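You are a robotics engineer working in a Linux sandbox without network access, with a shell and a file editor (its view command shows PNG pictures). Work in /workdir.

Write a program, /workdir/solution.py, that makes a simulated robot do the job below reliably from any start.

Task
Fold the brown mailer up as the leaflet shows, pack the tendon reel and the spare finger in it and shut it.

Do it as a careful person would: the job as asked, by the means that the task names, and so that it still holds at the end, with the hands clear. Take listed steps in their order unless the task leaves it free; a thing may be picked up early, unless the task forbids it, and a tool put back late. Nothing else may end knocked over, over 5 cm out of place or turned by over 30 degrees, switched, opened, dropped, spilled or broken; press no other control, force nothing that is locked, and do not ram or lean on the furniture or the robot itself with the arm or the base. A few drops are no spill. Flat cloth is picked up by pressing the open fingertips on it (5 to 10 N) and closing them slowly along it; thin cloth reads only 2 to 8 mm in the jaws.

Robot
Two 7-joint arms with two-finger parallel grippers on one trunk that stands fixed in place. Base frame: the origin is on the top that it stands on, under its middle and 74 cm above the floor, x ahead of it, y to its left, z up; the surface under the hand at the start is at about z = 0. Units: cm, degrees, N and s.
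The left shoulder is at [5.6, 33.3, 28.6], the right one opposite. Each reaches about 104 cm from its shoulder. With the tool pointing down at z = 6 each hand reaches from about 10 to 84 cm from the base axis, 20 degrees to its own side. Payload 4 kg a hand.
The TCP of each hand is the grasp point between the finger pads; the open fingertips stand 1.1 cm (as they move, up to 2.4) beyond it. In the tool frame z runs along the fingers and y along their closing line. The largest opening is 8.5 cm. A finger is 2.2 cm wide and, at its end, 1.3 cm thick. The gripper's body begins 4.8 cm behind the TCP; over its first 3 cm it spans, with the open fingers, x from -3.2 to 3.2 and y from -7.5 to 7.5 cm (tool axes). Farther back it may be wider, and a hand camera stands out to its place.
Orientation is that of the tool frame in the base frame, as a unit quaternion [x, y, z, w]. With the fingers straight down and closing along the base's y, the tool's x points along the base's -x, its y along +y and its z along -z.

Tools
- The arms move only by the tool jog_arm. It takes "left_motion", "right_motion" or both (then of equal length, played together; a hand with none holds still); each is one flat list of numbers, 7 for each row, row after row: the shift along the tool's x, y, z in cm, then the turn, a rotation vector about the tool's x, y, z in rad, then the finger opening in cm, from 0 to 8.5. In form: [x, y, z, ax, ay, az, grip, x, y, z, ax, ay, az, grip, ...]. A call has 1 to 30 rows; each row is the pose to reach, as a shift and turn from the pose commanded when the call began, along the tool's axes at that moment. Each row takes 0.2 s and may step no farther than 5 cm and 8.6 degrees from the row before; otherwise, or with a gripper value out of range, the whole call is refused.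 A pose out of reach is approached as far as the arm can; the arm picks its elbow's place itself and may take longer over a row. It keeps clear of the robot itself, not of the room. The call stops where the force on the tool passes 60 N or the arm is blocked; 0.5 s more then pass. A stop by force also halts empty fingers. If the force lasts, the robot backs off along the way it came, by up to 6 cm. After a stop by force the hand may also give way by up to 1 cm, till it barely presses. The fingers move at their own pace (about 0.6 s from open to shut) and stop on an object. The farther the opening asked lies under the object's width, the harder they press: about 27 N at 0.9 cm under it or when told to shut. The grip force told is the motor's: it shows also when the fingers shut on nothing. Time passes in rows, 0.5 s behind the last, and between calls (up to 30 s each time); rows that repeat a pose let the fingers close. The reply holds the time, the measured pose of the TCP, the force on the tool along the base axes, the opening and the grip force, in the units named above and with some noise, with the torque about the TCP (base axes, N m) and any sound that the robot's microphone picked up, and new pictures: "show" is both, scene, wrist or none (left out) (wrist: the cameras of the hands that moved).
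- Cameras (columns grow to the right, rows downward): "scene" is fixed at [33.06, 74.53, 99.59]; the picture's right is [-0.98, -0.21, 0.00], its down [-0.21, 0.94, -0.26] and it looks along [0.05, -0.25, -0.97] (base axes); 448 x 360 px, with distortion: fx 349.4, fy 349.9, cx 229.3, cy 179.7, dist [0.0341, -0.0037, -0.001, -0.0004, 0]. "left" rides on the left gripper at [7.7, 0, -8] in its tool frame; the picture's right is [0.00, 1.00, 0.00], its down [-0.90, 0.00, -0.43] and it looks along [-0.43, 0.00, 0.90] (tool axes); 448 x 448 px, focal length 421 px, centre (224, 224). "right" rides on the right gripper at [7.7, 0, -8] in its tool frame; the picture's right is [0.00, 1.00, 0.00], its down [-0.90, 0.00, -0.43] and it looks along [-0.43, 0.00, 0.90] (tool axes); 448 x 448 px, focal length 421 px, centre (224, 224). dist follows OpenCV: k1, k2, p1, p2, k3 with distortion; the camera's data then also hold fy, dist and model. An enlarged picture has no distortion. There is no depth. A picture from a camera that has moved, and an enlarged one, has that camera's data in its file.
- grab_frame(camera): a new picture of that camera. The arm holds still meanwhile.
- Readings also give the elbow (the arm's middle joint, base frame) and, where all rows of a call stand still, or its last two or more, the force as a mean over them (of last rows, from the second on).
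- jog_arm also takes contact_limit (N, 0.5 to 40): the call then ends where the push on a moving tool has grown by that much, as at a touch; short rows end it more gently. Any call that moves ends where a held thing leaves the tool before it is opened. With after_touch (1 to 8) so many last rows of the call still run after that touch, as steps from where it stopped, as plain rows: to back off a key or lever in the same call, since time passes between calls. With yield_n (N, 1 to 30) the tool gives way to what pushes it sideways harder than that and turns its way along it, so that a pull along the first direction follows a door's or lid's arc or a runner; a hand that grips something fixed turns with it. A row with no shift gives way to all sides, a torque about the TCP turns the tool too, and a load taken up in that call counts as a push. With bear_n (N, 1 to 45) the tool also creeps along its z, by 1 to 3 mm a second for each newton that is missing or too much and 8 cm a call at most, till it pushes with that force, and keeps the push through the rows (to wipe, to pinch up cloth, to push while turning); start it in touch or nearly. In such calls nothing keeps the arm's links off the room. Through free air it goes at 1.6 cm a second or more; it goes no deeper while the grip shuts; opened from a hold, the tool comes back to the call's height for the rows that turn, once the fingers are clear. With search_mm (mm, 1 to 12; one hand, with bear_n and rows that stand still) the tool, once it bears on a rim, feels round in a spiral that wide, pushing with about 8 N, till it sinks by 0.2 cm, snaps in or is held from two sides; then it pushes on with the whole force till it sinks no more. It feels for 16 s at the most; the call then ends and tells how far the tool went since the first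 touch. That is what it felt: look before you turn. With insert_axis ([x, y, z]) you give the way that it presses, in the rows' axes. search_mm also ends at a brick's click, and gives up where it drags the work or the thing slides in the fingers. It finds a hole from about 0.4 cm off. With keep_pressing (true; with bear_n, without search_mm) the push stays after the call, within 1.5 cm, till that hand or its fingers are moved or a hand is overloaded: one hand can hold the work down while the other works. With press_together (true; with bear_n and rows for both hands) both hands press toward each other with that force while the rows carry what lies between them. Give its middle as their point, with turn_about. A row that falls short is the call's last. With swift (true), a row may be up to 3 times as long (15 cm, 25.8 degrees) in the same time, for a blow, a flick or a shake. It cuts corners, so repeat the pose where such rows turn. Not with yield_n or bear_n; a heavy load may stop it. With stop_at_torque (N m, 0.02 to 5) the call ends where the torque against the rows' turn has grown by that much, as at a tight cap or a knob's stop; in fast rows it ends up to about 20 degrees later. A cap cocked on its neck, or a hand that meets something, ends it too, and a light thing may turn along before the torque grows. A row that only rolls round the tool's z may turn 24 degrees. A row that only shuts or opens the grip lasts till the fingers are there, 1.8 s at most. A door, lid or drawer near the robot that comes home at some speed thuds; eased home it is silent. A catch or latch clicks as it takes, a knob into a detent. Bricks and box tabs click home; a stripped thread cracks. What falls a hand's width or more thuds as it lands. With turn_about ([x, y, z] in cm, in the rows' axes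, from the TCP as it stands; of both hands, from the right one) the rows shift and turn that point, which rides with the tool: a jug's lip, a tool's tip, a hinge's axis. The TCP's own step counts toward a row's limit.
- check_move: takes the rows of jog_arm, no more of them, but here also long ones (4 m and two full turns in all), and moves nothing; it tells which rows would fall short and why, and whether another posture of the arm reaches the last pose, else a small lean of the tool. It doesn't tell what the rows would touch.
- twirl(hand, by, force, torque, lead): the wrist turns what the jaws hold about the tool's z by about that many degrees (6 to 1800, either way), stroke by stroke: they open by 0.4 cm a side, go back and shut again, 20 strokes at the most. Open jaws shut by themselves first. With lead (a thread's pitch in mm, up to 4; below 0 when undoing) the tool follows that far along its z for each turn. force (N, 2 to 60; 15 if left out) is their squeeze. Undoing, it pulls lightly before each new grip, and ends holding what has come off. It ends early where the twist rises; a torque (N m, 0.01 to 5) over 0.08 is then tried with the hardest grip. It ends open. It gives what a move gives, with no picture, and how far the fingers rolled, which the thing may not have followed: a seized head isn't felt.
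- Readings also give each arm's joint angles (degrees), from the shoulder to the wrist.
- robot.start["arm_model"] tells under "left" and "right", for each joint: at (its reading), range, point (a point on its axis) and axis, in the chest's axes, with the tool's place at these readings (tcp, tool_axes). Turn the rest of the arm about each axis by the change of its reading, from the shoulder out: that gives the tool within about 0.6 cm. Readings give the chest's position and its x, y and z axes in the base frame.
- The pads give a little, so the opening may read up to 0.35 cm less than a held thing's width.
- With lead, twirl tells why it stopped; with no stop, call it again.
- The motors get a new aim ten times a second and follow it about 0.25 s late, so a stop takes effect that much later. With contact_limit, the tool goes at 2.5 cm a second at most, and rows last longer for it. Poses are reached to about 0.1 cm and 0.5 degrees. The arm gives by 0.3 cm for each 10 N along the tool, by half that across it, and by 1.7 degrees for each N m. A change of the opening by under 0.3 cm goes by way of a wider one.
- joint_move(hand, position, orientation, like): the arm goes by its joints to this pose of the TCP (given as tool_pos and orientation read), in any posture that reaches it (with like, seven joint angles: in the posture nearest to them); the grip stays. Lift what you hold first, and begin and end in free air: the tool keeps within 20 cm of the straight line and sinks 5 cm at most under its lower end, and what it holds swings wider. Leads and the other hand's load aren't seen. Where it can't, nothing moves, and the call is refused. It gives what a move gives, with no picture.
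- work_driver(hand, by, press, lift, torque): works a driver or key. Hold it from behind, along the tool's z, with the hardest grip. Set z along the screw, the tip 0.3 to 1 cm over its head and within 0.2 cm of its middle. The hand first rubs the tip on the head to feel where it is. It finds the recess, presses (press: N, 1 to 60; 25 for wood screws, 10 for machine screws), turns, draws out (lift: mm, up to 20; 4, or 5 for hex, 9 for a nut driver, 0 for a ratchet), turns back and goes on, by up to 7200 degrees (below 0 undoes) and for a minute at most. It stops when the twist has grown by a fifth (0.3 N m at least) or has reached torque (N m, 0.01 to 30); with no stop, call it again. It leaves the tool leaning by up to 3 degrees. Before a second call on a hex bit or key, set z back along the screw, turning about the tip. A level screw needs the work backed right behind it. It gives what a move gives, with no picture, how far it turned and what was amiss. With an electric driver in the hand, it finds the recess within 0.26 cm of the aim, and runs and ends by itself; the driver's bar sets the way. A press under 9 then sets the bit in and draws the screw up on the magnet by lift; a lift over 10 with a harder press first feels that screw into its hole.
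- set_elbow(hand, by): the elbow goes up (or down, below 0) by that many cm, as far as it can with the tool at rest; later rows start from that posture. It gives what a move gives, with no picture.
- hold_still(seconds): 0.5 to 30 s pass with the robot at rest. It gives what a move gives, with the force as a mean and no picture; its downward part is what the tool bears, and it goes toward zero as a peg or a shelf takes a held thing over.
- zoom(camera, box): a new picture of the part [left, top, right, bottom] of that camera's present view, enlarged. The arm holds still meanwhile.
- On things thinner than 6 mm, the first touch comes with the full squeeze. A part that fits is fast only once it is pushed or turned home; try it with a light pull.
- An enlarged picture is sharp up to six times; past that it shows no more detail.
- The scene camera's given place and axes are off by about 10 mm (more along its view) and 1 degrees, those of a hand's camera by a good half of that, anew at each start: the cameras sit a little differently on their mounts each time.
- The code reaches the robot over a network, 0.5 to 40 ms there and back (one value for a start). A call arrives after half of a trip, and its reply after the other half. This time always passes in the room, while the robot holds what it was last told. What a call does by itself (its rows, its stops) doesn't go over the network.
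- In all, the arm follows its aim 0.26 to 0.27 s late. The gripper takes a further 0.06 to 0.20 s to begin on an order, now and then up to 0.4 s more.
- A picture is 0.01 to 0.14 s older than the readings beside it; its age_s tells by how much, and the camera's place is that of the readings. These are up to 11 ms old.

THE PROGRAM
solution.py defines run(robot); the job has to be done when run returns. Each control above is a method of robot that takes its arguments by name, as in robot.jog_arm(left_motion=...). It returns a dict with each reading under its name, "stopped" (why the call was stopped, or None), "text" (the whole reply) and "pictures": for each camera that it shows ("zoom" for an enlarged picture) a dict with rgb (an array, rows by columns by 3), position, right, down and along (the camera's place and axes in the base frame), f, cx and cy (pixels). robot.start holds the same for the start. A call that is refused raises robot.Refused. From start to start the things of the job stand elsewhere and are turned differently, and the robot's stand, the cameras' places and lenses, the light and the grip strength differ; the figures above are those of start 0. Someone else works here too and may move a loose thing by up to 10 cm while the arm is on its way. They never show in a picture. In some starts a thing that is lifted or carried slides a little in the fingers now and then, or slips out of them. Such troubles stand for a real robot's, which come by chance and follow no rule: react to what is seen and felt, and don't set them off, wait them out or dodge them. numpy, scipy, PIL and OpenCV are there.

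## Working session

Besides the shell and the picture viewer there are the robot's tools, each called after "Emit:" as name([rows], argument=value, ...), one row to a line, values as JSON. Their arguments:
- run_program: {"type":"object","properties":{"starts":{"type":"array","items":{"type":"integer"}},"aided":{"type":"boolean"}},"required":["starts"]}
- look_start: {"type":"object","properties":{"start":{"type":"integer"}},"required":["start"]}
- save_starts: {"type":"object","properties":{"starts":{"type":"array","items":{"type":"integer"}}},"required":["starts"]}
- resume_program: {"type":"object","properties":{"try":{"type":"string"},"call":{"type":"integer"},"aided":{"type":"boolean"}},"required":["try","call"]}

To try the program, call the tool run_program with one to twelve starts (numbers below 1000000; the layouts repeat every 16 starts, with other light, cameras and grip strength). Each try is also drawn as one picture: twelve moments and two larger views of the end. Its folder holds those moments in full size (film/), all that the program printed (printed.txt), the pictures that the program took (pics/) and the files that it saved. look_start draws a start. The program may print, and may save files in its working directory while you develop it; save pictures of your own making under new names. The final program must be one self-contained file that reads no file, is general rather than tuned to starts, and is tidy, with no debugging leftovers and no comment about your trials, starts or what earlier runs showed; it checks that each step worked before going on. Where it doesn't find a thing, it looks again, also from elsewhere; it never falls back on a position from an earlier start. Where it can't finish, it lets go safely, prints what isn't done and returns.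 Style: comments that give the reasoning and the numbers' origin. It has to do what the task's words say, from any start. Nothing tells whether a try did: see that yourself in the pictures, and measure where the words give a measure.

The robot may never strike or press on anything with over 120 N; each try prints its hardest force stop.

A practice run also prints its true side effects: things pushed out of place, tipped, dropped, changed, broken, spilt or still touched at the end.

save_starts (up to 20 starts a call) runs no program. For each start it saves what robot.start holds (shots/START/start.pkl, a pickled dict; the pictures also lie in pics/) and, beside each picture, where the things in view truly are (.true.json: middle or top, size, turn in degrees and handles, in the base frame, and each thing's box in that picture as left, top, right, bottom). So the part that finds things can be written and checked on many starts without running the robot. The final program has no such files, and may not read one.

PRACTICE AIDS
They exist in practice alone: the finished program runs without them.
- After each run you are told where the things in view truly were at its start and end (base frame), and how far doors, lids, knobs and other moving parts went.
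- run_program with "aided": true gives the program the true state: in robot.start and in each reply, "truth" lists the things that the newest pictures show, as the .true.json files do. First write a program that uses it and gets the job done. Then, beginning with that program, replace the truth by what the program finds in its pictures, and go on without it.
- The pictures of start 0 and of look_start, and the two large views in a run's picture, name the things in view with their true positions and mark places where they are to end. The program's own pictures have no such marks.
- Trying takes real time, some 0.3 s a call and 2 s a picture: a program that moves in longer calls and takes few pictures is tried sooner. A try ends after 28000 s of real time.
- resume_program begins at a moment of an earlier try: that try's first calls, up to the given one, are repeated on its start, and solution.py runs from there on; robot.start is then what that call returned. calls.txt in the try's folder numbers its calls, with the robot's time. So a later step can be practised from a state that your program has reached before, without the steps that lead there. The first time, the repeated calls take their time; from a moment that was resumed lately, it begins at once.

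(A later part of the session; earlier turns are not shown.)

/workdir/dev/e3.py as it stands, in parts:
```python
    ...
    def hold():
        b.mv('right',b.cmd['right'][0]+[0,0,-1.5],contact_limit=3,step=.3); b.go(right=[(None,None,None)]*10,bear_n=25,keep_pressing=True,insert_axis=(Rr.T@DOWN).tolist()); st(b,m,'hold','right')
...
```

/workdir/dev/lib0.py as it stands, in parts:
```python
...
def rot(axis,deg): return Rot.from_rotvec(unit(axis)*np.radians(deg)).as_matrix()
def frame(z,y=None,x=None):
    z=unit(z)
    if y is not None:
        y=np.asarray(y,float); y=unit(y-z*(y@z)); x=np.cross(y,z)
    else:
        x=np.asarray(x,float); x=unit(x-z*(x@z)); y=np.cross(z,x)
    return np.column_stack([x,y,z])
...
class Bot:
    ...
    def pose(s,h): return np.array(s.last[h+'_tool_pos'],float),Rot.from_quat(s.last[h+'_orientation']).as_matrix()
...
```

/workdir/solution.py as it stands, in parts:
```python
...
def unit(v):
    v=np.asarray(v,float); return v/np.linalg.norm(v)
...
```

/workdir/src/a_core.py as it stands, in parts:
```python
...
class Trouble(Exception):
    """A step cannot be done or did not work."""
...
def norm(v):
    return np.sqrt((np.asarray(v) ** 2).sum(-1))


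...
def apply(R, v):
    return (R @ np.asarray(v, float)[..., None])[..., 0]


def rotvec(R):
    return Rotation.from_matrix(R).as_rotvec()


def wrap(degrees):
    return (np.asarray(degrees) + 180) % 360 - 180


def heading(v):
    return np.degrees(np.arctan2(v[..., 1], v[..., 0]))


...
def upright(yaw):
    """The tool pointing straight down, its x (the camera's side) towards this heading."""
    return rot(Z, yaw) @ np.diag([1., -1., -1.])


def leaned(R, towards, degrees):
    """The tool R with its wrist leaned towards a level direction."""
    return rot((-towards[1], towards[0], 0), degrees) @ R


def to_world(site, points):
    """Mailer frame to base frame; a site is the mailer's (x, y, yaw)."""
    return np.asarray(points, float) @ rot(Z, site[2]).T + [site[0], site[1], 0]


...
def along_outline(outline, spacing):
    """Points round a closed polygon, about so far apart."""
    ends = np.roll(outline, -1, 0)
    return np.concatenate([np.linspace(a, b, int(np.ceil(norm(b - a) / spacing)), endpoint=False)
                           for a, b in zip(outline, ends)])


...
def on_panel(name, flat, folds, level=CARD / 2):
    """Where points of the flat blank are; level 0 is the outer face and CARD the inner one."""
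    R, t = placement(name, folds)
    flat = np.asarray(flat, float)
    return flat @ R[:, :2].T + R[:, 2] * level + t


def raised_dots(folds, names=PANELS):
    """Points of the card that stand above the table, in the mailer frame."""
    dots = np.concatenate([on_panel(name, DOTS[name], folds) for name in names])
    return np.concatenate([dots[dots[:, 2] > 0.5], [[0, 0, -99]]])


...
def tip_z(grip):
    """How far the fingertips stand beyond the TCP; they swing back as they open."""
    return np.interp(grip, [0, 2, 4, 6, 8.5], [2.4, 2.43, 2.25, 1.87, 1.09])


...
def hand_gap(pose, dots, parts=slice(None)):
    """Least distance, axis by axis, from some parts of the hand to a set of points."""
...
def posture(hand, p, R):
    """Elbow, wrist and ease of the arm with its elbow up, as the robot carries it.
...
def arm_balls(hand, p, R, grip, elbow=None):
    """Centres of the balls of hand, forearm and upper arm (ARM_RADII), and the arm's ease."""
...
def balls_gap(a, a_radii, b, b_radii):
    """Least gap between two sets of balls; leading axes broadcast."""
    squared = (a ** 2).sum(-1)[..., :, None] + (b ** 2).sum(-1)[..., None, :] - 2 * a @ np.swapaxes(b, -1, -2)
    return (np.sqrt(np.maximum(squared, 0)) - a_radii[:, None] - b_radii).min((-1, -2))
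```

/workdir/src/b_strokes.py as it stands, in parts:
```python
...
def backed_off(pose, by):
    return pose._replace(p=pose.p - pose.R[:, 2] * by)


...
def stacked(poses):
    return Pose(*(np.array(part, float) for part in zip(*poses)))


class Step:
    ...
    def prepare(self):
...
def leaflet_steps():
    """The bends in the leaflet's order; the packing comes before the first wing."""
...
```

```bash
cd /workdir; cat > src/c_plan.py <<'E'

# ---------------------------------------------------------------------------- the room

Table = namedtuple('Table', 'yaw low high')        # extent along its own axes; its +Y is towards the wall
Thing = namedtuple('Thing', 'site size')           # lying on the table: (x, y, yaw) and its box


def to_local(site, points):
    return (np.asarray(points, float) - [site[0], site[1], 0]) @ rot(Z, site[2])


def box_distance(points, low, high):
    beyond = np.maximum(np.subtract(low, points), points - high)
    return norm(np.maximum(beyond, 0)) + np.minimum(beyond.max(-1), 0)


def rod_distance(points, a, b, radius):
    a, b = np.array(a, float), np.array(b, float)
    along = np.clip((points - a) @ (b - a) / ((b - a) @ (b - a)), 0, 1)
    return norm(points - a - along[..., None] * (b - a)) - radius


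class Room:
    """Distance to everything that must not be touched, kept on a grid."""
    CORNER, CELL, SHAPE = np.array([-66, -105, 0.]), 1.5, (112, 141, 56)

    def __init__(self, table, leaflet):
        self.table = table
        self.points = p = self.CORNER + np.moveaxis(np.indices(self.SHAPE, 'f4'), 0, -1) * self.CELL
        far = 300
        parts = [rod_distance(p, shoulder - 40 * Z, shoulder, 5.0) for shoulder in SHOULDER.values()]
        parts += [np.maximum(norm(p[..., :2]) - 6.0, p[..., 2] - 6),          # the trunk's foot,
                  box_distance(p, (-8, -3, 5), (9, 3, 12)),                   # its bracket
                  rod_distance(p, (-1, 0, 10), (-22, 0, 75), 3.5)]            # and its pole
        q = to_local(leaflet, p)                                              # an easel leaning back
        parts.append(np.maximum(box_distance(q, (-21.3, -9.8, -9), (21.3, far, 27)),
                                -(q[..., 1] + 9.8) * 0.87 + q[..., 2] * 0.49))
        # The wall is behind the table, and other furniture, with things on it, may stand at its ends.
        q = to_local((0, 0, table.yaw), p)
        parts.append(table.high[1] + 1 - q[..., 1])
        end = np.minimum(table.high[0] - q[..., 0], q[..., 0] - table.low[0])
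        parts += [np.maximum(end + 3, q[..., 2] - 20), np.maximum(end + 10, q[..., 2] - 38)]
        self.fixed = self.grid = np.minimum.reduce(parts).astype('f4')

    def set_things(self, things):
        self.grid = self.fixed.copy()
        for thing in things:
            q = to_local(thing.site, self.points[:, :, :12])
            half = np.array(thing.size) / 2
            near = box_distance(q, -half * [1, 1, 9], half * [1, 1, 2])
            self.grid[:, :, :12] = np.minimum(self.grid[:, :, :12], near)

    def gap(self, points):
        index = np.moveaxis((np.asarray(points) - self.CORNER) / self.CELL, -1, 0)
        return ndimage.map_coordinates(self.grid, index, order=1, mode='nearest')

    def arm_gap(self, balls):
        """The two balls next to the shoulder are left out: they always overlap its own column."""
        keep = np.r_[:len(BALLS) + 5, -3:0]
        return (self.gap(balls[..., keep, :]) - ARM_RADII[keep]).min(-1)

    def on_table(self, points):
        """How far inside the table's edge."""
        q = to_local((0, 0, self.table.yaw), points)[..., :2]
        return np.minimum(q - self.table.low, self.table.high - q).min(-1)


# ---------------------------------------------------------------------------- choosing strokes and sites

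def placed(sites, poses):
    """Poses of the mailer frame in the base frame, for one site or an array of them."""
    sites = np.asarray(sites, float)
    sites = sites.reshape(sites.shape[:-1] + (1,) * (np.ndim(poses.p) - 1) + (3,))
    turn = rot(Z, sites[..., 2])
    return Pose(apply(turn, poses.p) + sites * [1, 1, 0], turn @ poses.R, poses.grip)


def comfort(room, hand, poses):
    """Least margin of each pose, to the joints' limits and (less 1 cm) to the room."""
    ease = posture(hand, poses.p, poses.R)[2]
    fine = ease > 0
    balls = arm_balls(hand, poses.p[fine], poses.R[fine], np.broadcast_to(poses.grip, ease.shape)[fine])[0]
    ease[fine] = np.minimum(ease[fine], room.arm_gap(balls) - 1)
    return ease


def margins(room, step, sites, worker):
    """Margins of all of a step's strokes and holds at these sites; over 3 cm is as good as any."""
    strokes = comfort(room, worker, placed(sites, step.keys)).min(-1)
    holding = placed(sites, step.hold_poses)
    holds = np.minimum(comfort(room, OTHER[worker], holding), room.on_table(holding.p + holding.R[..., 2] * 2) - 4.5)
    return (np.minimum(strokes, np.minimum(3 * step.stroke_room, 3)),
            np.minimum(holds, np.minimum(3 * step.hold_room, 3)))


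def best_margin(room, step, sites):
    """For each site, the margin of the step's best pair of stroke and hold."""
    best = np.full(len(sites), -9.)
    for worker, k in itertools.product(HANDS, range(0, len(sites), 100)):
        strokes, holds = margins(room, step.prepare(), sites[k:k + 100], worker)
        pairs = np.minimum(np.minimum(strokes[:, :, None], holds[:, None]), 2 * step.apart)
        best[k:k + 100] = np.maximum(best[k:k + 100], pairs.max((1, 2)))
    return best


Plan = namedtuple('Plan', 'margin worker stroke hold')


def plans(room, step, site, held=None):
    """The ways to do a step where the mailer lies, best first; `held` is the (hand, hold) in use."""
    options = []
    for worker in HANDS:
        strokes, holds = margins(room, step.prepare(), site, worker)
        pairs = np.minimum(np.minimum(strokes[:, None], holds), 2 * step.apart)
        merit = pairs + 0.15 * (strokes[:, None] + holds + np.minimum(step.apart, 4))
        merit += step.keys.R[:, 2, 2, 2, None] * -2 + step.hold_poses.R[:, 2, 2] * -1      # upright is stiffer
        merit += [held is not None and held[0] != worker and held[1] is hold for hold in step.holds]
        options += [(-merit[i, j], pairs[i, j], worker, i, j) for i, j in zip(*np.nonzero(pairs > 0))]
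    for _, margin, worker, i, j in sorted(options)[:400]:
        working = arm_balls(worker, *placed(site, Pose(*(part[i] for part in step.keys))))[0]
        holding = arm_balls(OTHER[worker], *placed(site, step.holds[j].pose))[0]
        links = slice(len(BALLS) - 2, None)
        if min(balls_gap(working, ARM_RADII, holding[links], ARM_RADII[links]).min(),
               balls_gap(working[:, links], ARM_RADII[links], holding, ARM_RADII).min()) > 2.5:
            yield Plan(margin, worker, step.strokes[i], step.holds[j])


class Slides:
    """All the sites that the card can be slid to without brushing anything, and the ways there."""
    REACH, CELL, TURN = 32, 1.0, 5

    def __init__(self, room, site, folds):
        self.room = room
        rim = np.concatenate([on_panel(name, along_outline(panel.outline, 3), folds) for name, panel in PANELS.items()])
        self.rim = rim[np.unique((rim / 1.5).round(), axis=0, return_index=True)[1]]
        steps = np.arange(-self.REACH, self.REACH + 1) * self.CELL
        self.sites = site + np.stack(np.meshgrid(steps, steps, np.arange(0, 360, self.TURN), indexing='ij'), -1)
        # A card that starts close to something may keep that distance at first.
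        self.start = np.array(site, float)
        self.least = min(self.clearance(self.start) - 0.3, 1.2)
        free = np.stack([self.is_free(layer) for layer in np.moveaxis(self.sites, 2, 0)], -1)
        index = np.arange(free.size).reshape(free.shape)
        links = []
        for move in itertools.product((-1, 0, 1), repeat=3):
            if move > (0, 0, 0):
                neighbour = np.roll(index, move, (0, 1, 2))
                both = free & free.flat[neighbour]
                both[[0, -1]] = both[:, [0, -1]] = False
                cost = norm(np.multiply(move, (self.CELL, self.CELL, self.TURN * 0.2)))
                links.append((index[both], neighbour[both], np.full(both.sum(), cost)))
        a, b, cost = map(np.concatenate, zip(*links))
        self.cost, self.previous = dijkstra(sparse.csr_matrix((cost, (a, b)), shape=(free.size,) * 2), False,
                                            index[self.REACH, self.REACH, 0], return_predecessors=True)
        self.coarse = index[2::3, 2::3, ::2].ravel()
        self.sites = self.sites.reshape(-1, 3)

    def clearance(self, sites):
        return self.room.gap(placed(sites, Pose(self.rim, np.eye(3), 0)).p).min(-1)

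    def is_free(self, sites):
        corners = placed(sites, Pose(np.pad(PANELS['base'].outline, ((0, 0), (0, 1))), np.eye(3), 0)).p
        support = self.room.on_table(corners)
        away = norm((sites - self.start)[..., :2]) + abs(wrap((sites - self.start)[..., 2])) * 0.2
        free = (support.mean(-1) > 4) | (away < 6)
        free[free] = self.clearance(sites[free]) > np.minimum(self.least + 0.04 * away[free], 1.2)
        return free

    def route(self, goal):
        """Sites along the way to one of self.sites, with the grid's stairs cut off."""
        cells = [goal]
        while self.previous[cells[-1]] >= 0:
            cells.append(self.previous[cells[-1]])
        sites = self.sites[cells[::-1]]
        sites[:, 2] = np.unwrap(sites[:, 2], period=360)
        route, k = [sites[0]], 0
        while k < len(sites) - 1:
            for j in range(len(sites) - 1, k, -1):
                line = np.linspace(sites[k], sites[j], j - k + 1)[1:]
                if j == k + 1 or self.is_free(line).all():
                    break
            route += list(line)
            k = j
        return np.array(route)


def better_sites(room, slides, steps):
    """Indices of reachable sites that suit the longest run of the coming steps, best first."""
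    cells = slides.coarse[np.isfinite(slides.cost[slides.coarse])]
    cells = cells[slides.clearance(slides.sites[cells]) > min(slides.least, 1.2)]
    least, runs = np.full(len(cells), 2.), []
    for step in steps:
        least = np.minimum(least, best_margin(room, step, slides.sites[cells]))
        cells, least = cells[least > 0.4], least[least > 0.4]
        if not len(cells):
            break
        order = np.argsort(slides.cost[cells] * 0.02 - least)
        runs.append(cells[order[:12]])
        cells, least = cells[order[:900]], least[order[:900]]
    return [cell for run in runs[::-1] for cell in run]


# ---------------------------------------------------------------------------- ways through free air

def polar(hand, pose):
    """A pose as heading and distance from the arm's column, height, lean (2) and roll.

    Straight lines in these numbers never turn the camera through the column's direction, where
    the last joint ends.
    """
    offset, axis = pose.p - SHOULDER[hand], pose.R[:, 2]
    lean = np.degrees(np.arccos(np.clip(-axis[2], -1, 1))) * -axis[:2] / (norm(axis[:2]) + 1e-12)
    straight = leaned(pose.R, lean + 1e-12, -norm(lean))
    return np.array([heading(offset), norm(offset[:2]), pose.p[2], *lean, wrap(heading(straight[:, 0]) - heading(offset))])


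def from_polar(hand, rows, grip):
    rows = np.asarray(rows, float)
    p = SHOULDER[hand] * [1, 1, 0] + rot(Z, rows[:, 0])[..., 0] * rows[:, 1:2] + rows[:, 2:3] * Z
    lean = Rotation.from_rotvec(np.radians(np.stack([-rows[:, 4], rows[:, 3], 0 * rows[:, 0]], -1))).as_matrix()
    return Pose(p, lean @ upright(rows[:, 0] + rows[:, 5]), np.full(len(rows), grip))


POLAR_CM = np.array([0.75, 1, 1, 0.5, 0.5, 0.4])                 # what a unit of each is worth as a way


def air_route(room, hand, start, goal, other_balls, card_dots, load=()):
    """Poses from start to goal that keep clear of everything, or None.

    Tried in turn: straight, up and over, and by way of random poses.  `load` are balls (x, y, z,
    radius) in the tool frame.  Next to its ends a way need be no roomier than they are.
    """
    a, b = polar(hand, start), polar(hand, goal)
    load = np.reshape(load, (-1, 4))

    def rough(poses):
        balls, ease = arm_balls(hand, *poses)
        gaps = [ease + 1.5, room.arm_gap(balls), balls_gap(balls, ARM_RADII, other_balls, ARM_RADII) - 0.5,
                (balls[..., 2] - ARM_RADII).min(-1) - 0.5]
        if len(load):
            carried = poses.p[:, None] + load[:, :3] @ np.swapaxes(poses.R, -1, -2)
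            gaps += [(room.gap(carried) - load[:, 3]).min(-1), balls_gap(carried, load[:, 3], card_dots, np.zeros(len(card_dots))),
                     balls_gap(carried, load[:, 3], other_balls, ARM_RADII)]
        return np.array(gaps)

    def fine(poses):
        return np.array([hand_gap(Pose(*pose), card_dots) for pose in zip(*poses)])

    def candidates():
        yield [a, b]
        for height in (max(a[2], b[2]) + 3, 14, 20, 26, 32, 38):
            up = [np.r_[end[:2], max(end[2], height), end[3:]] for end in (a, b)]
            yield [a, *up, b]
            yield [a, up[0], np.r_[(a[0] + b[0]) / 2, 42, height, 0, 0, (a[5] + b[5]) / 2], up[1], b]
        random = np.random.default_rng(0)
        for k in range(600):
            spread = np.array([14, 8, 6, 12, 12, 25]) * (0.5 + k / 400)
            ends = [polar(hand, backed_off(end, random.uniform(0, 9))._replace()) + [0, 0, random.uniform(0, 8), 0, 0, 0]
                    for end in (start, goal)]
            vias = [ends[0] + (ends[1] - ends[0]) * share + random.normal(size=6) * spread + [0, 0, 8, 0, 0, 0]
                    for share in ((0.5,) if k % 2 else (0.25, 0.75))]
            yield [a, ends[0], *vias, ends[1], b]

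    at_ends = from_polar(hand, [a, b], goal.grip)
    rough_ends, fine_ends = rough(at_ends), fine(at_ends)
    for corners in candidates():
        rows = np.concatenate([[a]] + [np.linspace(u, v, int(norm((v - u) * POLAR_CM) / 1.5) + 2)[1:]
                                       for u, v in zip(corners, corners[1:])])
        gone = np.r_[0, np.cumsum(norm(np.diff(rows, axis=0) * POLAR_CM))]

        def wanted(ends):
            return np.minimum(np.minimum(ends[..., :1] + 0.05 * gone, ends[..., 1:] + 0.05 * (gone[-1] - gone)), 1.6) - 0.15

        poses = from_polar(hand, rows, goal.grip)
        if (rough(poses) >= wanted(rough_ends)).all() and (fine(poses) >= wanted(fine_ends)).all():
            return [Pose(*pose) for pose in zip(*poses)][1:]
    return None


def resting_poses(room, hand, near, avoid):
    """High, upright poses for an idle hand that keep clear of these arm balls, nearest first."""
    rows = np.array(list(itertools.product(range(-150, 151, 12), (30, 38, 46, 54), (24, 32), [0], [0], (-90, 0, 90))))
    poses = from_polar(hand, rows, near.grip)
    balls = arm_balls(hand, *poses)[0]
    margin = np.minimum(comfort(room, hand, poses), balls_gap(balls[:, None], ARM_RADII, avoid, ARM_RADII).min(1) / 2.5)
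    cost = norm((rows - polar(hand, near)) * POLAR_CM) - 12 * np.minimum(margin, 4)
    return [Pose(*(part[k] for part in poses)) for k in np.argsort(cost) if margin[k] > 1.5]

E
cat > dev/lay.py <<'E'
# development only: layouts from the saved truth, tables read off the mosaic
import json,glob
def truth_things(s):
    T={}
    for f in glob.glob(f'/workdir/shots/{s}/pics/*.true.json'):
        for t in json.load(open(f))['things']: T[t['name']]=t
    return T
E
cat > dev/tables.py <<'E'
# (yaw, low, high) per layout, rough
U1={0:86,1:88,2:88,3:88,4:90,5:76,6:86,7:88,8:86,9:86,10:86,11:76,12:60,15:86}
def table_of(s):
    s%=16
    if s==13: return Table(-90,np.array([-48,-7.]),np.array([72,63.]))
    if s==14: return Table(90,np.array([-61,-31.]),np.array([59,39.]))
    return Table(-135,np.array([-U1[s],-29.]),np.array([120-U1[s],41.]))
LEAF={4:(58,17,-135),14:(-25,-22,90)}
E
cat > dev/off.py <<'E'
import sys,time,glob,pickle,os
exec(''.join(open(f).read() for f in sorted(glob.glob('/workdir/src/[abc]_*.py'))+['/workdir/dev/lay.py','/workdir/dev/tables.py']))
np.set_printoptions(precision=1,suppress=True,linewidth=200)
def world(s):
    T=truth_things(s); site=lambda t:np.array([*t['centre'][:2],t['yaw']])
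    room=Room(table_of(s),LEAF.get(s) or site(T['leaflet']))
    things=[Thing(site(T[n]),T[n]['size']) for n in('tendon reel','spare finger') if n in T]
    room.set_things(things); return room,site(T['brown mailer']),things
if __name__=='__main__':
    steps=[s.prepare() for s in leaflet_steps()]
    for s in map(int,sys.argv[1:]):
        t=time.time(); room,site,things=world(s); print('== layout',s,site)
        k=0; line=''
        while k<len(steps):
            if k==8: room.set_things([])
            p=next(plans(room,steps[k],site),None)
            if p is None or p.margin<.3:
                sl=Slides(room,site,steps[k].before); c=better_sites(room,sl,steps[k:8] if k<8 else steps[k:])
                c=[i for i in c if next(plans(room,steps[k],sl.sites[i]),None)]
                if not c: line+=f'\n   STUCK at {steps[k].subject} reachable {np.isfinite(sl.cost).sum()} least {sl.least:.1f}'; break
                site=sl.sites[c[0]]; line+=f'\n   slide {sl.cost[c[0]]:.0f} to {site}: '; p=next(plans(room,steps[k],site))
            line+=f' {k}{p.worker[0]}{p.margin:.1f}'; k+=1
        print(line,f'  ({time.time()-t:.0f}s)',flush=True)
E
(timeout 570 python dev/off.py 0 2 4 6 8 10 12 14 > /tmp/o1 2>&1 & timeout 570 python dev/off.py 1 3 5 7 9 11 13 15 > /tmp/o2 2>&1; wait); cat /tmp/o1 /tmp/o2
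```

```text
== layout 0 [  23.5   43.9 -108. ]
 0l3.0 1l2.5 2l1.8 3l2.7 4r0.7
   slide 21 to [ 35.5  28.9 232. ]:  5r2.7 6l1.8 7r2.1 8l3.0 9r3.0 10r3.0 11l1.6   (26s)
== layout 2 [  27.5   43.4 -108. ]
 0l3.0 1l3.0 2l1.7 3l2.9
   slide 19 to [ 39.5  31.4 222. ]:  4r2.2 5r2.3 6l2.1 7r2.1 8l3.0 9r2.6 10r2.6 11l1.7   (23s)
== layout 4 [ 29.5  40.4 173. ]
 0l3.0
   slide 5 to [ 29.5  37.4 513. ]:  1l1.0
   slide 21 to [ 41.5  31.4 583. ]:  2l2.0 3l2.9 4r2.2 5r2.9 6l2.1 7r2.1 8l3.0 9r3.0 10r2.6 11l1.7   (37s)
== layout 6 [ 28.7  44.7 -84. ]
 0r3.0
   slide 39 to [34.7 26.7 46. ]:  1l2.0 2l1.0 3r2.0 4l2.4 5l1.6 6r2.0 7l1.1 8r2.4 9l1.6 10r2.6 11r1.7   (18s)
== layout 8 [  21.5   45.5 -120. ]
 0l3.0
   slide 43 to [33.5 27.5 40. ]:  1l3.0 2l1.2 3r2.0 4l2.2 5l2.9 6r1.7 7l2.1 8r2.3 9l2.1 10l2.1 11l1.7   (28s)
== layout 10 [  27.9   39.6 -151. ]
 0l3.0
   slide 41 to [30.9 27.6 49. ]:  1l2.0 2l1.6 3r2.0 4l2.4 5l2.9 6r1.2 7l1.3 8r2.4 9l1.6 10r2.6 11r1.7   (32s)
== layout 12 [ 17.5  20.1 -76. ]
 0r2.4 1l0.9
   slide 43 to [ -9.5  11.1 194. ]:  2r0.9
   slide 3 to [-12.5  11.1 194. ]:  3r0.9 4l2.2 5l1.8
   slide 5 to [ -9.5  14.1 544. ]:  6r0.2
   STUCK at right reachable 59032 least 1.2   (88s)
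== layout 14 [ 19. -21.  99.]
 0r2.1 1l0.3 2r1.6 3r2.0
   slide 25 to [ 19.  -9. 379.]:  4r2.7 5r2.7
   slide 9 to [ 22. -15. 719.]:  6l0.5
   slide 4 to [ 25. -12. 719.]:  7r1.2
   slide 8 to [  22.  -18. 1069.]:  8l2.3 9r1.8 10r1.8 11r1.7   (97s)
== layout 1 [  24.4   38.9 -125. ]
 0l3.0
   slide 5 to [  27.4   41.9 -115. ]:  1l1.7 2l2.1 3l2.9 4r1.7
   slide 22 to [ 39.4  26.9 215. ]:  5r2.8 6l2.1 7r2.1 8l3.0 9r2.6 10l3.0 11l1.7   (39s)
== layout 3 [ 27.3  42.4 -99. ]
 0l2.4 1l2.5 2l1.7 3l2.9
   slide 21 to [ 39.3  30.4 221. ]:  4r2.2 5r2.2 6l2.1 7r2.1 8l3.0 9r2.6 10r3.0 11l1.7   (24s)
== layout 5 [ 28.1  37.4 152. ]
 0l2.4 1l1.6
   slide 13 to [ 25.1  37.4 452. ]:  2r2.2 3r2.4 4l2.0 5l2.6 6r2.1 7l1.5 8r3.0 9l1.7 10r2.6 11r1.7   (20s)
== layout 7 [  27.7   42.6 -152. ]
 0l3.0
   slide 40 to [27.7 15.6 88. ]:  1l1.5
   slide 16 to [30.7 30.6 88. ]:  2r2.2 3r2.0 4l2.4 5l2.9 6r1.6 7l1.7 8r3.0 9l1.6 10r3.0 11r1.7   (52s)
== layout 9 [  26.4   39.6 -158. ]
 0l3.0
   slide 22 to [ 35.4  45.6 -78. ]:  1l1.9 2l2.2 3l2.9 4r1.1 5r2.6 6l1.1
   slide 11 to [ 35.4  36.6 262. ]:  7r2.1 8l3.0 9r3.0 10r2.6 11r1.7   (47s)
== layout 11 [ 24.4  33.  -64. ]
 0r3.0 1l0.4
   slide 36 to [33.4 27.  46. ]:  2l0.9 3r2.0 4l1.2 5l2.0 6r1.2 7l1.1 8r2.2 9l1.6 10r2.6 11r1.7   (22s)
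== layout 13 [ 12.5  10.9 -80. ]

   slide 26 to [ 15.5  13.9 190. ]:  0l1.5
   slide 4 to [ 15.5  16.9 200. ]:  1r1.0 2l1.4 3l1.4
   slide 32 to [ 21.5   7.9 430. ]:  4l1.6 5l1.1 6r1.2
   slide 6 to [ 24.5   4.9 450. ]:  7l0.5 8r3.0 9l3.0 10l0.5 11l0.5   (60s)
== layout 15 [  28.1   41.9 -109. ]
 0l3.0 1l3.0 2l2.2 3l2.9
   slide 34 to [34.1 32.9 31. ]:  4l1.6 5l1.9 6r1.5 7l2.1 8r2.3 9l3.0 10l3.0 11l1.7   (21s)
```

```bash
cd /workdir; sed -i 's/(30, 38, 46, 54), (24, 32), \[0\]/(30, 38, 46, 54), (27, 34), [0]/; s/backed_off(end, random.uniform(0, 9))._replace())/backed_off(end, random.uniform(0, 9)))/' src/c_plan.py
cat > src/d_arms.py <<'E'

# ---------------------------------------------------------------------------- driving the arms

class Arms:
    """The robot's controls in terms of poses in the base frame."""

    def __init__(self, robot):
        self.robot, self.reading, self.clicks = robot, robot.start, 0
        self.aim = {hand: self.pose(hand) for hand in HANDS}     # what each hand was last told

    def pose(self, hand):
        return Pose(np.array(self.reading[f'{hand}_tool_pos'], float),
                    Rotation.from_quat(self.reading[f'{hand}_orientation']).as_matrix(),
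                    float(np.clip(self.reading[f'{hand}_grip_width'], 0, OPEN)))

    def force(self, hand):
        return np.array(self.reading[f'{hand}_wrist_force'], float)

    def balls(self, hand):
        return arm_balls(hand, *self.pose(hand), np.array(self.reading[f'{hand}_elbow'], float))[0]

    def take(self, reading):
        self.clicks += 'click' in reading['text']
        if 'left_tool_pos' in reading:
            self.reading = reading
        return reading

    def settle(self, hand):
        """Count from where the hand is; so does the robot after a stop."""
        self.aim[hand] = self.pose(hand)._replace(grip=self.aim[hand].grip)

    def move(self, hand, poses, stride=4.6, **options):
        """Run through these poses, a row each or more if far apart.  Returns why it stopped."""
        rows, last = [], self.aim[hand]
        for pose in poses:
            turn = rotvec(last.R.T @ pose.R)
            count = int(max(norm(pose.p - last.p) / stride, np.degrees(norm(turn)) / 8.2)) + 1
            rows += [Pose(last.p + (pose.p - last.p) * share, last.R @ Rotation.from_rotvec(turn * share).as_matrix(), pose.grip)
                     for share in np.arange(1, count + 1) / count]
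            last = pose
        while rows:
            origin = self.aim[hand]
            batch = list(itertools.takewhile(lambda row: norm(rotvec(origin.R.T @ row.R)) < 2.6, rows[:30]))
            motion = [float(value) for row in batch
                      for value in (*(row.p - origin.p) @ origin.R, *rotvec(origin.R.T @ row.R), row.grip)]
            reading = self.take(self.robot.jog_arm(**{f'{hand}_motion': motion}, **options))
            self.aim[hand], rows = batch[-1], rows[len(batch):]
            if reading['stopped'] or 'bear_n' in options:
                self.settle(hand)
            if reading['stopped'] and 'held thing left' in reading['stopped']:
                # Also told when fingertips merely come off the card: go on from the nearest row.
                nearest = np.argmin([norm(row.p - self.aim[hand].p) for row in batch])
                rows = batch[nearest + 1:] + rows
            elif reading['stopped']:
                return reading['stopped']
        return None

    def shift(self, hand, by, **options):
        return self.move(hand, [self.aim[hand]._replace(p=self.aim[hand].p + by)], **options)

    def grip(self, hand, opening):
        self.move(hand, [self.aim[hand]._replace(grip=opening)] * 5)

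    def touch(self, hand, by, force, stride=0.2):
        """Go slowly until something is felt."""
        return self.shift(hand, by, stride=stride, contact_limit=force) is not None

    def bear(self, hand, poses, force, **options):
        """Run through poses while pushing straight down."""
        down = (-Z @ self.aim[hand].R).tolist()
        return self.move(hand, poses, bear_n=force, insert_axis=down, **options)

E
cat > src/g_job.py <<'E'

# ---------------------------------------------------------------------------- the job

class Job:
    def __init__(self, robot):
        self.arms = Arms(robot)
        self.eyes = Eyes(self)
        self.room = self.site = None
        self.folds = {}
        self.held = None                  # (hand, hold) while the card is being held
        self.anchor = None                # the holder's pose and the site when it first touched

    # ------------------------------------------------------------------ getting about

    def card_dots(self):
        return raised_dots({}) if self.site is None else to_world(self.site, raised_dots(self.folds))

    def fly(self, hand, goal, load=()):
        """Take the hand through free air, if there is a way."""
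        arms = self.arms
        arms.settle(hand)
        route = air_route(self.room, hand, arms.aim[hand], goal, arms.balls(OTHER[hand]), self.card_dots(), load)
        if route is None:
            return False
        # The route's poses are 1.5 cm apart: take longer strides except next to its ends.
        rows = [pose for k, pose in enumerate(route, 1 - len(route))
                if k % (2 if min(-k, k + len(route)) < 7 else 3) == 0]
        stopped = arms.move(hand, rows)
        miss = arms.pose(hand)
        if stopped or norm(miss.p - goal.p) > 1 or norm(rotvec(miss.R.T @ goal.R)) > 0.06:
            raise Trouble(f'the {hand} hand did not get where it was sent ({stopped or "out of reach"})')
        return True

    def make_way(self, hand, poses):
        """Put an idle hand where the other one can take these poses."""
        avoid = arm_balls(OTHER[hand], *poses)[0]
        if balls_gap(self.arms.balls(hand), ARM_RADII, avoid, ARM_RADII).min() < 4 or self.arms.pose(hand).p[2] < 25:
            avoid = np.concatenate([avoid, self.arms.balls(OTHER[hand])[None]])
            for pose in resting_poses(self.room, hand, self.arms.aim[hand], avoid)[:40:8]:
                if self.fly(hand, pose):
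                    return

    def travel(self, hand, goal, load=()):
        if self.fly(hand, goal, load):
            return
        if not self.held:
            self.make_way(OTHER[hand], stacked([goal]))
            if self.fly(hand, goal, load):
                return
        raise Trouble(f'no free way for the {hand} hand')

    # ------------------------------------------------------------------ holding the card

    def take_hold(self, hand, hold, force):
        arms = self.arms
        pose = placed(self.site, hold.pose)
        self.travel(hand, placed(self.site, hold.hover))
        if hold.kind == 'pinch':
            arms.move(hand, [pose], stride=1.5)
            arms.grip(hand, 0)
            self.anchor = pose, self.site
        else:
            arms.move(hand, [pose._replace(p=pose.p + Z * 0.7)], stride=1.5)
            if not arms.touch(hand, -1.3 * Z, 2.5):
                raise Trouble('nothing to hold down where the card should be')
            self.anchor = arms.pose(hand), self.site
            arms.bear(hand, [arms.aim[hand]] * 10, force, keep_pressing=True)
        self.held = hand, hold
        self.follow_holder()

    def follow_holder(self):
        """The card goes with the fingers that hold it, which give a little under load."""
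        (then, site), now = self.anchor, self.arms.pose(self.held[0])
        turn = wrap(heading(now.R @ then.R.T @ X))
        tips = [pose.p + pose.R[:, 2] * tip_z(now.grip) for pose in (then, now)]
        centre = tips[1] + rot(Z, turn) @ (site * [1, 1, 0] - tips[0])
        self.site = np.array([*centre[:2], site[2] + turn])

    def let_go(self):
        if not self.held:
            return
        arms, (hand, hold) = self.arms, self.held
        arms.settle(hand)
        if hold.kind == 'pinch':
            arms.grip(hand, hold.pose.grip)
        else:
            arms.bear(hand, [arms.aim[hand]] * 6, 2.5)            # ease off first, or the card is flicked along
            self.follow_holder()
            arms.shift(hand, Z * 1.5, stride=0.5)
        self.held = None
        arms.move(hand, [placed(self.site, hold.hover)], stride=2)

    def slide(self, route):
        """Draw the card along these sites, taking a new hold wherever the last one runs out."""
        dots, k = raised_dots(self.folds), 0
        unheld = raised_dots(self.folds, set(PANELS) - {'front wall'})
        usable = {'base': lambda side: 'back wall' not in self.folds,
                  'flap': lambda side: f'{side} outer wall' not in self.folds,
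                  'pinch': lambda side: 'left outer wall' in self.folds or 'right outer wall' in self.folds}
        holds = [hold for hold in HOLDS if hold.kind in usable and usable[hold.kind](hold.side)
                 and min(hand_gap(hold.pose, dots, slice(2, None)), hand_gap(hold.pose, unheld), hand_gap(hold.hover, dots)) > 0.5]
        poses = placed(route, stacked([hold.pose for hold in holds]))
        pressed = np.array([hold.kind != 'pinch' for hold in holds])
        support = np.where(pressed, self.room.on_table(poses.p + poses.R[..., 2] * 2) - 4.5, 9)
        margin = {hand: np.minimum(comfort(self.room, hand, poses), support) for hand in HANDS}
        while k < len(route) - 1:
            merit = {}
            for hand in HANDS:
                least = np.minimum.accumulate(margin[hand][k:])
                for j, run in enumerate((least > 0.3).sum(0)):
                    if run > 1:
                        merit[run - 1, min(least[run - 1, j], 3) - holds[j].pose.R[2, 2] * 4, hand, j] = None
            if not merit:
                raise Trouble('no hand can slide the card any further')
            run, _, hand, j = max(merit)
            self.let_go()
            self.make_way(OTHER[hand], Pose(poses.p[k:k + run + 1, j], poses.R[k:k + run + 1, j], OPEN))
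            self.take_hold(hand, holds[j], 8)
            # Aim at the planned sites, whatever the hold has done to the card.
            aim = self.arms.aim[hand]
            grasp = Pose(to_local(self.site, aim.p), rot(Z, -self.site[2]) @ aim.R, aim.grip)
            rows = [placed(site, grasp) for site in route[k + 1:k + run + 1]]
            if pressed[j]:
                for start in range(0, len(rows), 25):
                    height = self.arms.aim[hand].p[2]
                    self.arms.bear(hand, [row._replace(p=np.r_[row.p[:2], height]) for row in rows[start:start + 25]], 8)
            else:
                self.arms.move(hand, rows)
            self.follow_holder()
            self.let_go()
            k += run

    # ------------------------------------------------------------------ bending

    def stroke(self, step, plan):
        arms, hand = self.arms, plan.worker
        path = [placed(self.site, pose) for pose in plan.stroke]
        self.travel(hand, path[0])
        if step.kind in ('wall', 'side'):
            # The card is only 2.4 mm thick: feel for the table, then for the edge.
            arms.move(hand, [path[1]._replace(p=path[1].p + Z * 0.6)], stride=1.5)
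            arms.touch(hand, -0.9 * Z, 2)
            arms.shift(hand, Z * 0.02)
            if not arms.touch(hand, unit(path[2].p - path[1].p) * 2.3, 2.5, 0.15):
                raise Trouble('the edge of the card was not felt')
            offset, path = arms.aim[hand].p - path[2].p, path[3:]
        elif step.kind == 'tuck':
            arms.move(hand, [path[1]], stride=1.5)
            if not arms.touch(hand, -2.0 * Z, 2):
                raise Trouble('the edge of the tuck flap was not felt')
            offset, path = arms.aim[hand].p - path[2].p, path[3:]
        else:
            offset, path = 0, path[1:]
        self.eyes.note(step, plan, offset)
        stopped = self.eyes.run(hand, [pose._replace(p=pose.p + offset) for pose in path])
        if stopped:
            raise Trouble(stopped)

    def bend(self, step, coming):
        plan = next(plans(self.room, step, self.site, self.held), None)
        if plan is None or plan.margin < 0.3:
            self.let_go()
            slides = Slides(self.room, self.site, self.folds)
            for cell in better_sites(self.room, slides, coming):
                if next(plans(self.room, step, slides.sites[cell]), None):
                    self.slide(slides.route(cell))
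                    self.eyes.find_card()
                    break
            plan = next(plans(self.room, step, self.site), None)
            if plan is None:
                raise Trouble('no place where both hands can work on the card')
        holder = OTHER[plan.worker]
        if not self.held or self.held[0] != holder or self.held[1] is not plan.hold:
            self.let_go()
            self.make_way(plan.worker, placed(self.site, stacked([plan.hold.hover, plan.hold.pose])))
            self.take_hold(holder, plan.hold, 12 if plan.hold.kind == 'rim' else 25)
        self.stroke(step, plan)
        self.folds = step.after
        self.follow_holder()

E
cat > dev/aid.py <<'E'

# ======================= development stand-ins (truth) =======================
import pickle,os,time
from PIL import Image
np.set_printoptions(precision=2,suppress=True,linewidth=200)
TRUTH={}
def _take(self,r,old=Arms.take):
    for t in r.get('truth') or []:
        if t['name']!='lid': TRUTH[t['name'].replace('brown mailer ','')]=dict(t,at=r.get('t'))
    if r.get('stopped') and 'as much as was asked' not in r['stopped']: print('   stop:',r['stopped'][:150])
    for ln in r['text'].split('\n'):
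        if 'out of reach' in ln or 'sound' in ln.lower() or 'click' in ln: print('   ~',ln[:200])
    NCALL[0]+=1
    return old(self,r)
NCALL=[-1]
Arms.take=_take
SHORT=lambda n:''.join(w[0] for w in n.split()) if n not in('lid','left lid wing','right lid wing') else {'lid':'lid','left lid wing':'lwing','right lid wing':'rwing'}[n]
def angles(): return ' '.join(f"{SHORT(k)}={t['now']:.0f}" for k,t in sorted(TRUTH.items()) if 'now' in t and abs(t['now'])>.6)
def tsite(n): t=TRUTH[n]; return np.array([*t['centre'][:2],t['yaw']],float)
class Eyes:
    def __init__(s,job): s.job=job; job.arms.take(job.arms.robot.start); s.k=0; s.chunk=99
    def find_card(s):
        s.snap(); j=s.job; t=tsite('brown mailer')
        if j.site is not None: print('  site error',to_local(j.site,t*[1,1,0])[:2],wrap(t[2]-j.site[2]).round(1))
        j.site=t
    def snap(s,name=None,half=17):
        a=s.job.arms; j=s.job
        if not hasattr(s,'sc'): s.sc=a.take(a.robot.grab_frame(camera='scene'))['pictures']['scene']
        if j.site is None: return
        p=s.sc; d=to_world(j.site,[0,2,5])-p['position']; z=d@p['along']; u=p['f']*(d@p['right'])/z+p['cx']; v=p['f']*(d@p['down'])/z+p['cy']; w=p['f']*half/z
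        r=a.take(a.robot.zoom(camera='scene',box=[int(b) for b in(max(0,u-w),max(0,v-w*.8),min(448,u+w),min(360,v+w*.8))]))
        s.k+=1; Image.fromarray(r['pictures']['zoom']['rgb']).save(f'z{s.k:02d}{name or ""}.png')
    def note(s,step,plan,offset):
        j=s.job; R=plan.stroke[2].R; H=plan.hold.pose
        print(f'{step.subject}: {plan.worker} margin {plan.margin:.1f} axis',-R[:,2],'cam',R[:,0],'tip',plan.stroke[2].p+R[:,2]*2.4,'| hold',plan.hold.kind,H.p+H.R[:,2]*2,-H.R[:,2],'| offset',rot(Z,-j.site[2])@(offset+np.zeros(3)),'call',NCALL[0])
    def run(s,hand,path):
        a=s.job.arms; j=s.job
        for k in range(0,len(path),s.chunk):
            st=a.move(hand,path[k:k+s.chunk])
            if s.chunk<99:
                F=a.force(hand); e=a.pose(hand).p-a.aim[hand].p
                if getattr(s,'pics',0): s.snap()
                print(f'   {min(k+s.chunk,len(path))}/{len(path)} z{s.k} F',(F@rot(Z,j.site[2])).round(1),'err',e@rot(Z,j.site[2]),'g %.2f'%a.pose(hand).grip,angles())
            if st: return st
    def report(s,label):
        s.snap(label.replace(' ','_')); j=s.job; t=tsite('brown mailer')
        print(f'== {label} t={j.arms.reading["t"]:.0f} call {NCALL[0]} z{s.k}:',angles(),'| site',j.site,'err',to_local(j.site,t*[1,1,0])[:2],wrap(t[2]-j.site[2]).round(1),TRUTH['brown mailer'].get('tilt'),flush=True)
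def aided_job(robot,layout,leaflet=None):
    job=Job(robot); job.eyes.snap()
    job.room=Room(table_of(layout),leaflet or LEAF.get(layout) or tsite('leaflet'))
    job.room.set_things([Thing(tsite(n),TRUTH[n]['size']) for n in('tendon reel','spare finger') if n in TRUTH])
    job.site=tsite('brown mailer'); return job
def save(job,k):
    pickle.dump(dict(k=k,site=job.site,folds=job.folds,call=NCALL[0]),open(f'state{k}.pkl','wb'))
E
cat > build <<'E'
#!/bin/sh
# ./build main.py : src parts + development stand-ins + a main
cat src/[a-d]_*.py src/g_*.py dev/tables.py dev/aid.py "$@" > solution.py; python -m py_compile solution.py
E
chmod +x build
cat > dev/m1.py <<'E'
def run(robot):
    job=aided_job(robot,2); steps=leaflet_steps()
    for k,step in enumerate(steps[:8]):
        job.eyes.chunk=6 if k in(1,2,6) else 99
        job.eyes.pics=k==6
        job.bend(step,steps[k:8]); job.eyes.report(step.subject)
        want=[n for n in step.after if step.after[n]!=step.before.get(n)]
        if any(n in TRUTH and TRUTH[n]['now']<30 for n in want): return
E
./build dev/m1.py
```

```text
(no output)
```

Emit:
run_program(starts=[2], aided=true)

```text
start 2: the program ran to its end; ended at 32 s after 13 calls; force stops 0; side effects: wh mailer is still touched; wh mailer back is still touched; picture: runs/019_start2/film.png
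truly, at the start (base frame, cm): brown mailer middle [27.5, 43.4, 0.1], turned -108.0 degrees; tendon reel middle [49.2, 59.3, 0.9], turned 172.0 degrees; brown mailer inside top [27.9, 43.3, 0.3], turned -108.0 degrees; spare finger middle [38.3, 64.7, 1.0], turned -44.0 degrees; brown mailer back wall middle [35.3, 40.9, 0.1], turned to -0.0 degrees (shut 90.0, open 0.0); leaflet middle [57.6, 15.3, 13.3], turned -138.0 degrees; brown mailer left back ear middle [38.4, 51.0, 0.1], turned to 0.0 degrees (shut 90.0, open 0.0); brown mailer lid middle [42.9, 38.4, 0.1], turned to -0.0 degrees (shut 90.0, open 0.0); brown mailer left lid wing middle [46.0, 47.8, 0.1], turned to 0.0 degrees (shut 90.0, open 0.0); brown mailer left outer wall middle [31.2, 54.6, 0.1], turned to -0.0 degrees (shut 90.0, open 0.0); brown mailer left wall top middle [32.2, 57.7, 0.1], turned to -0.0 degrees (shut 90.0, open 0.0); brown mailer tuck flap middle [50.2, 36.0, 0.1], turned to -0.0 degrees (shut 90.0, open 0.0); brown mailer right back ear middle [31.8, 30.8, 0.1], turned to 0.0 degrees (shut 90.0, open 0.0); brown mailer right lid wing middle [39.8, 28.9, 0.1], turned to 0.0 degrees (shut 90.0, open 0.0); brown mailer left inner wall middle [33.2, 60.8, 0.1], turned to -0.0 degrees (shut 90.0, open 0.0); brown mailer front wall middle [19.8, 45.9, 0.1], turned to 0.0 degrees (shut 90.0, open 0.0)
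truly, at the end (base frame, cm): brown mailer middle [27.8, 43.6, 0.1], turned -110.0 degrees; tendon reel middle [49.2, 59.3, 0.9], turned 172.0 degrees; brown mailer inside top [28.2, 43.5, 0.3], turned -110.0 degrees; spare finger middle [38.3, 64.7, 1.0], turned -44.0 degrees; brown mailer back wall middle [35.5, 40.9, 0.1], turned to 0.0 degrees (shut 90.0, open 0.0); brown mailer right back ear middle [31.8, 30.9, 0.1], turned to 0.1 degrees (shut 90.0, open 0.0); brown mailer right outer wall middle [23.9, 32.5, 0.1], turned to 0.0 degrees (shut 90.0, open 0.0); brown mailer lid middle [43.1, 38.2, 0.1], turned to 0.0 degrees (shut 90.0, open 0.0); brown mailer right wall top middle [22.8, 29.4, 0.1], turned to -0.0 degrees (shut 90.0, open 0.0); brown mailer front wall middle [20.2, 46.3, 0.1], turned to 0.3 degrees (shut 90.0, open 0.0); brown mailer right lid wing middle [39.8, 28.8, 0.1], turned to 0.0 degrees (shut 90.0, open 0.0); brown mailer left front ear middle [23.9, 56.3, 0.2], turned to 0.1 degrees (shut 90.0, open 0.0); brown mailer right front ear middle [16.7, 36.2, 0.1], turned to 0.0 degrees (shut 90.0, open 0.0); brown mailer left back ear middle [38.9, 51.0, 0.1], turned to 0.0 degrees (shut 90.0, open 0.0); brown mailer right inner wall middle [21.7, 26.4, 0.1], turned to -0.0 degrees (shut 90.0, open 0.0); brown mailer left outer wall middle [31.8, 54.7, 0.1], turned to 0.2 degrees (shut 90.0, open 0.0)
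truly, parts that move: brown mailer back wall turns from 90 (shut) to 0 (open) degrees: -0 at the start, -0 to -0 on the way, 0 at the end; brown mailer left back ear turns from 90 (shut) to 0 (open) degrees: 0 at the start, 0 to 0 on the way, 0 at the end; brown mailer lid turns from 90 (shut) to 0 (open) degrees: -0 at the start, -0 to -0 on the way, 0 at the end; brown mailer left lid wing turns from 90 (shut) to 0 (open) degrees: 0 at the start, 0 to 0 on the way, -0 at the end; brown mailer left outer wall turns from 90 (shut) to 0 (open) degrees: -0 at the start, -0 to 0.2 on the way, 0.2 at the end; brown mailer left wall top turns from 90 (shut) to 0 (open) degrees: -0 at the start, -0 to -0 on the way, -0 at the end; brown mailer tuck flap turns from 90 (shut) to 0 (open) degrees: -0 at the start, -0 to -0 on the way, -0 at the end; brown mailer right back ear turns from 90 (shut) to 0 (open) degrees: 0 at the start, 0 to 0.1 on the way, 0.1 at the end
front wall: left margin 3.0 axis [-0.24 -0.    0.97] cam [ 0. -1.  0.] tip [ -4.8  -12.25   0.19] | hold base [3.4  3.63 0.74] [0.31 0.53 0.79] | offset [0.03 0.11 0.11] call 10
== front wall t=32 call 13 z1:  | site [  27.67   43.65 -108.22] err [0.01 0.13] -1.8 0
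```

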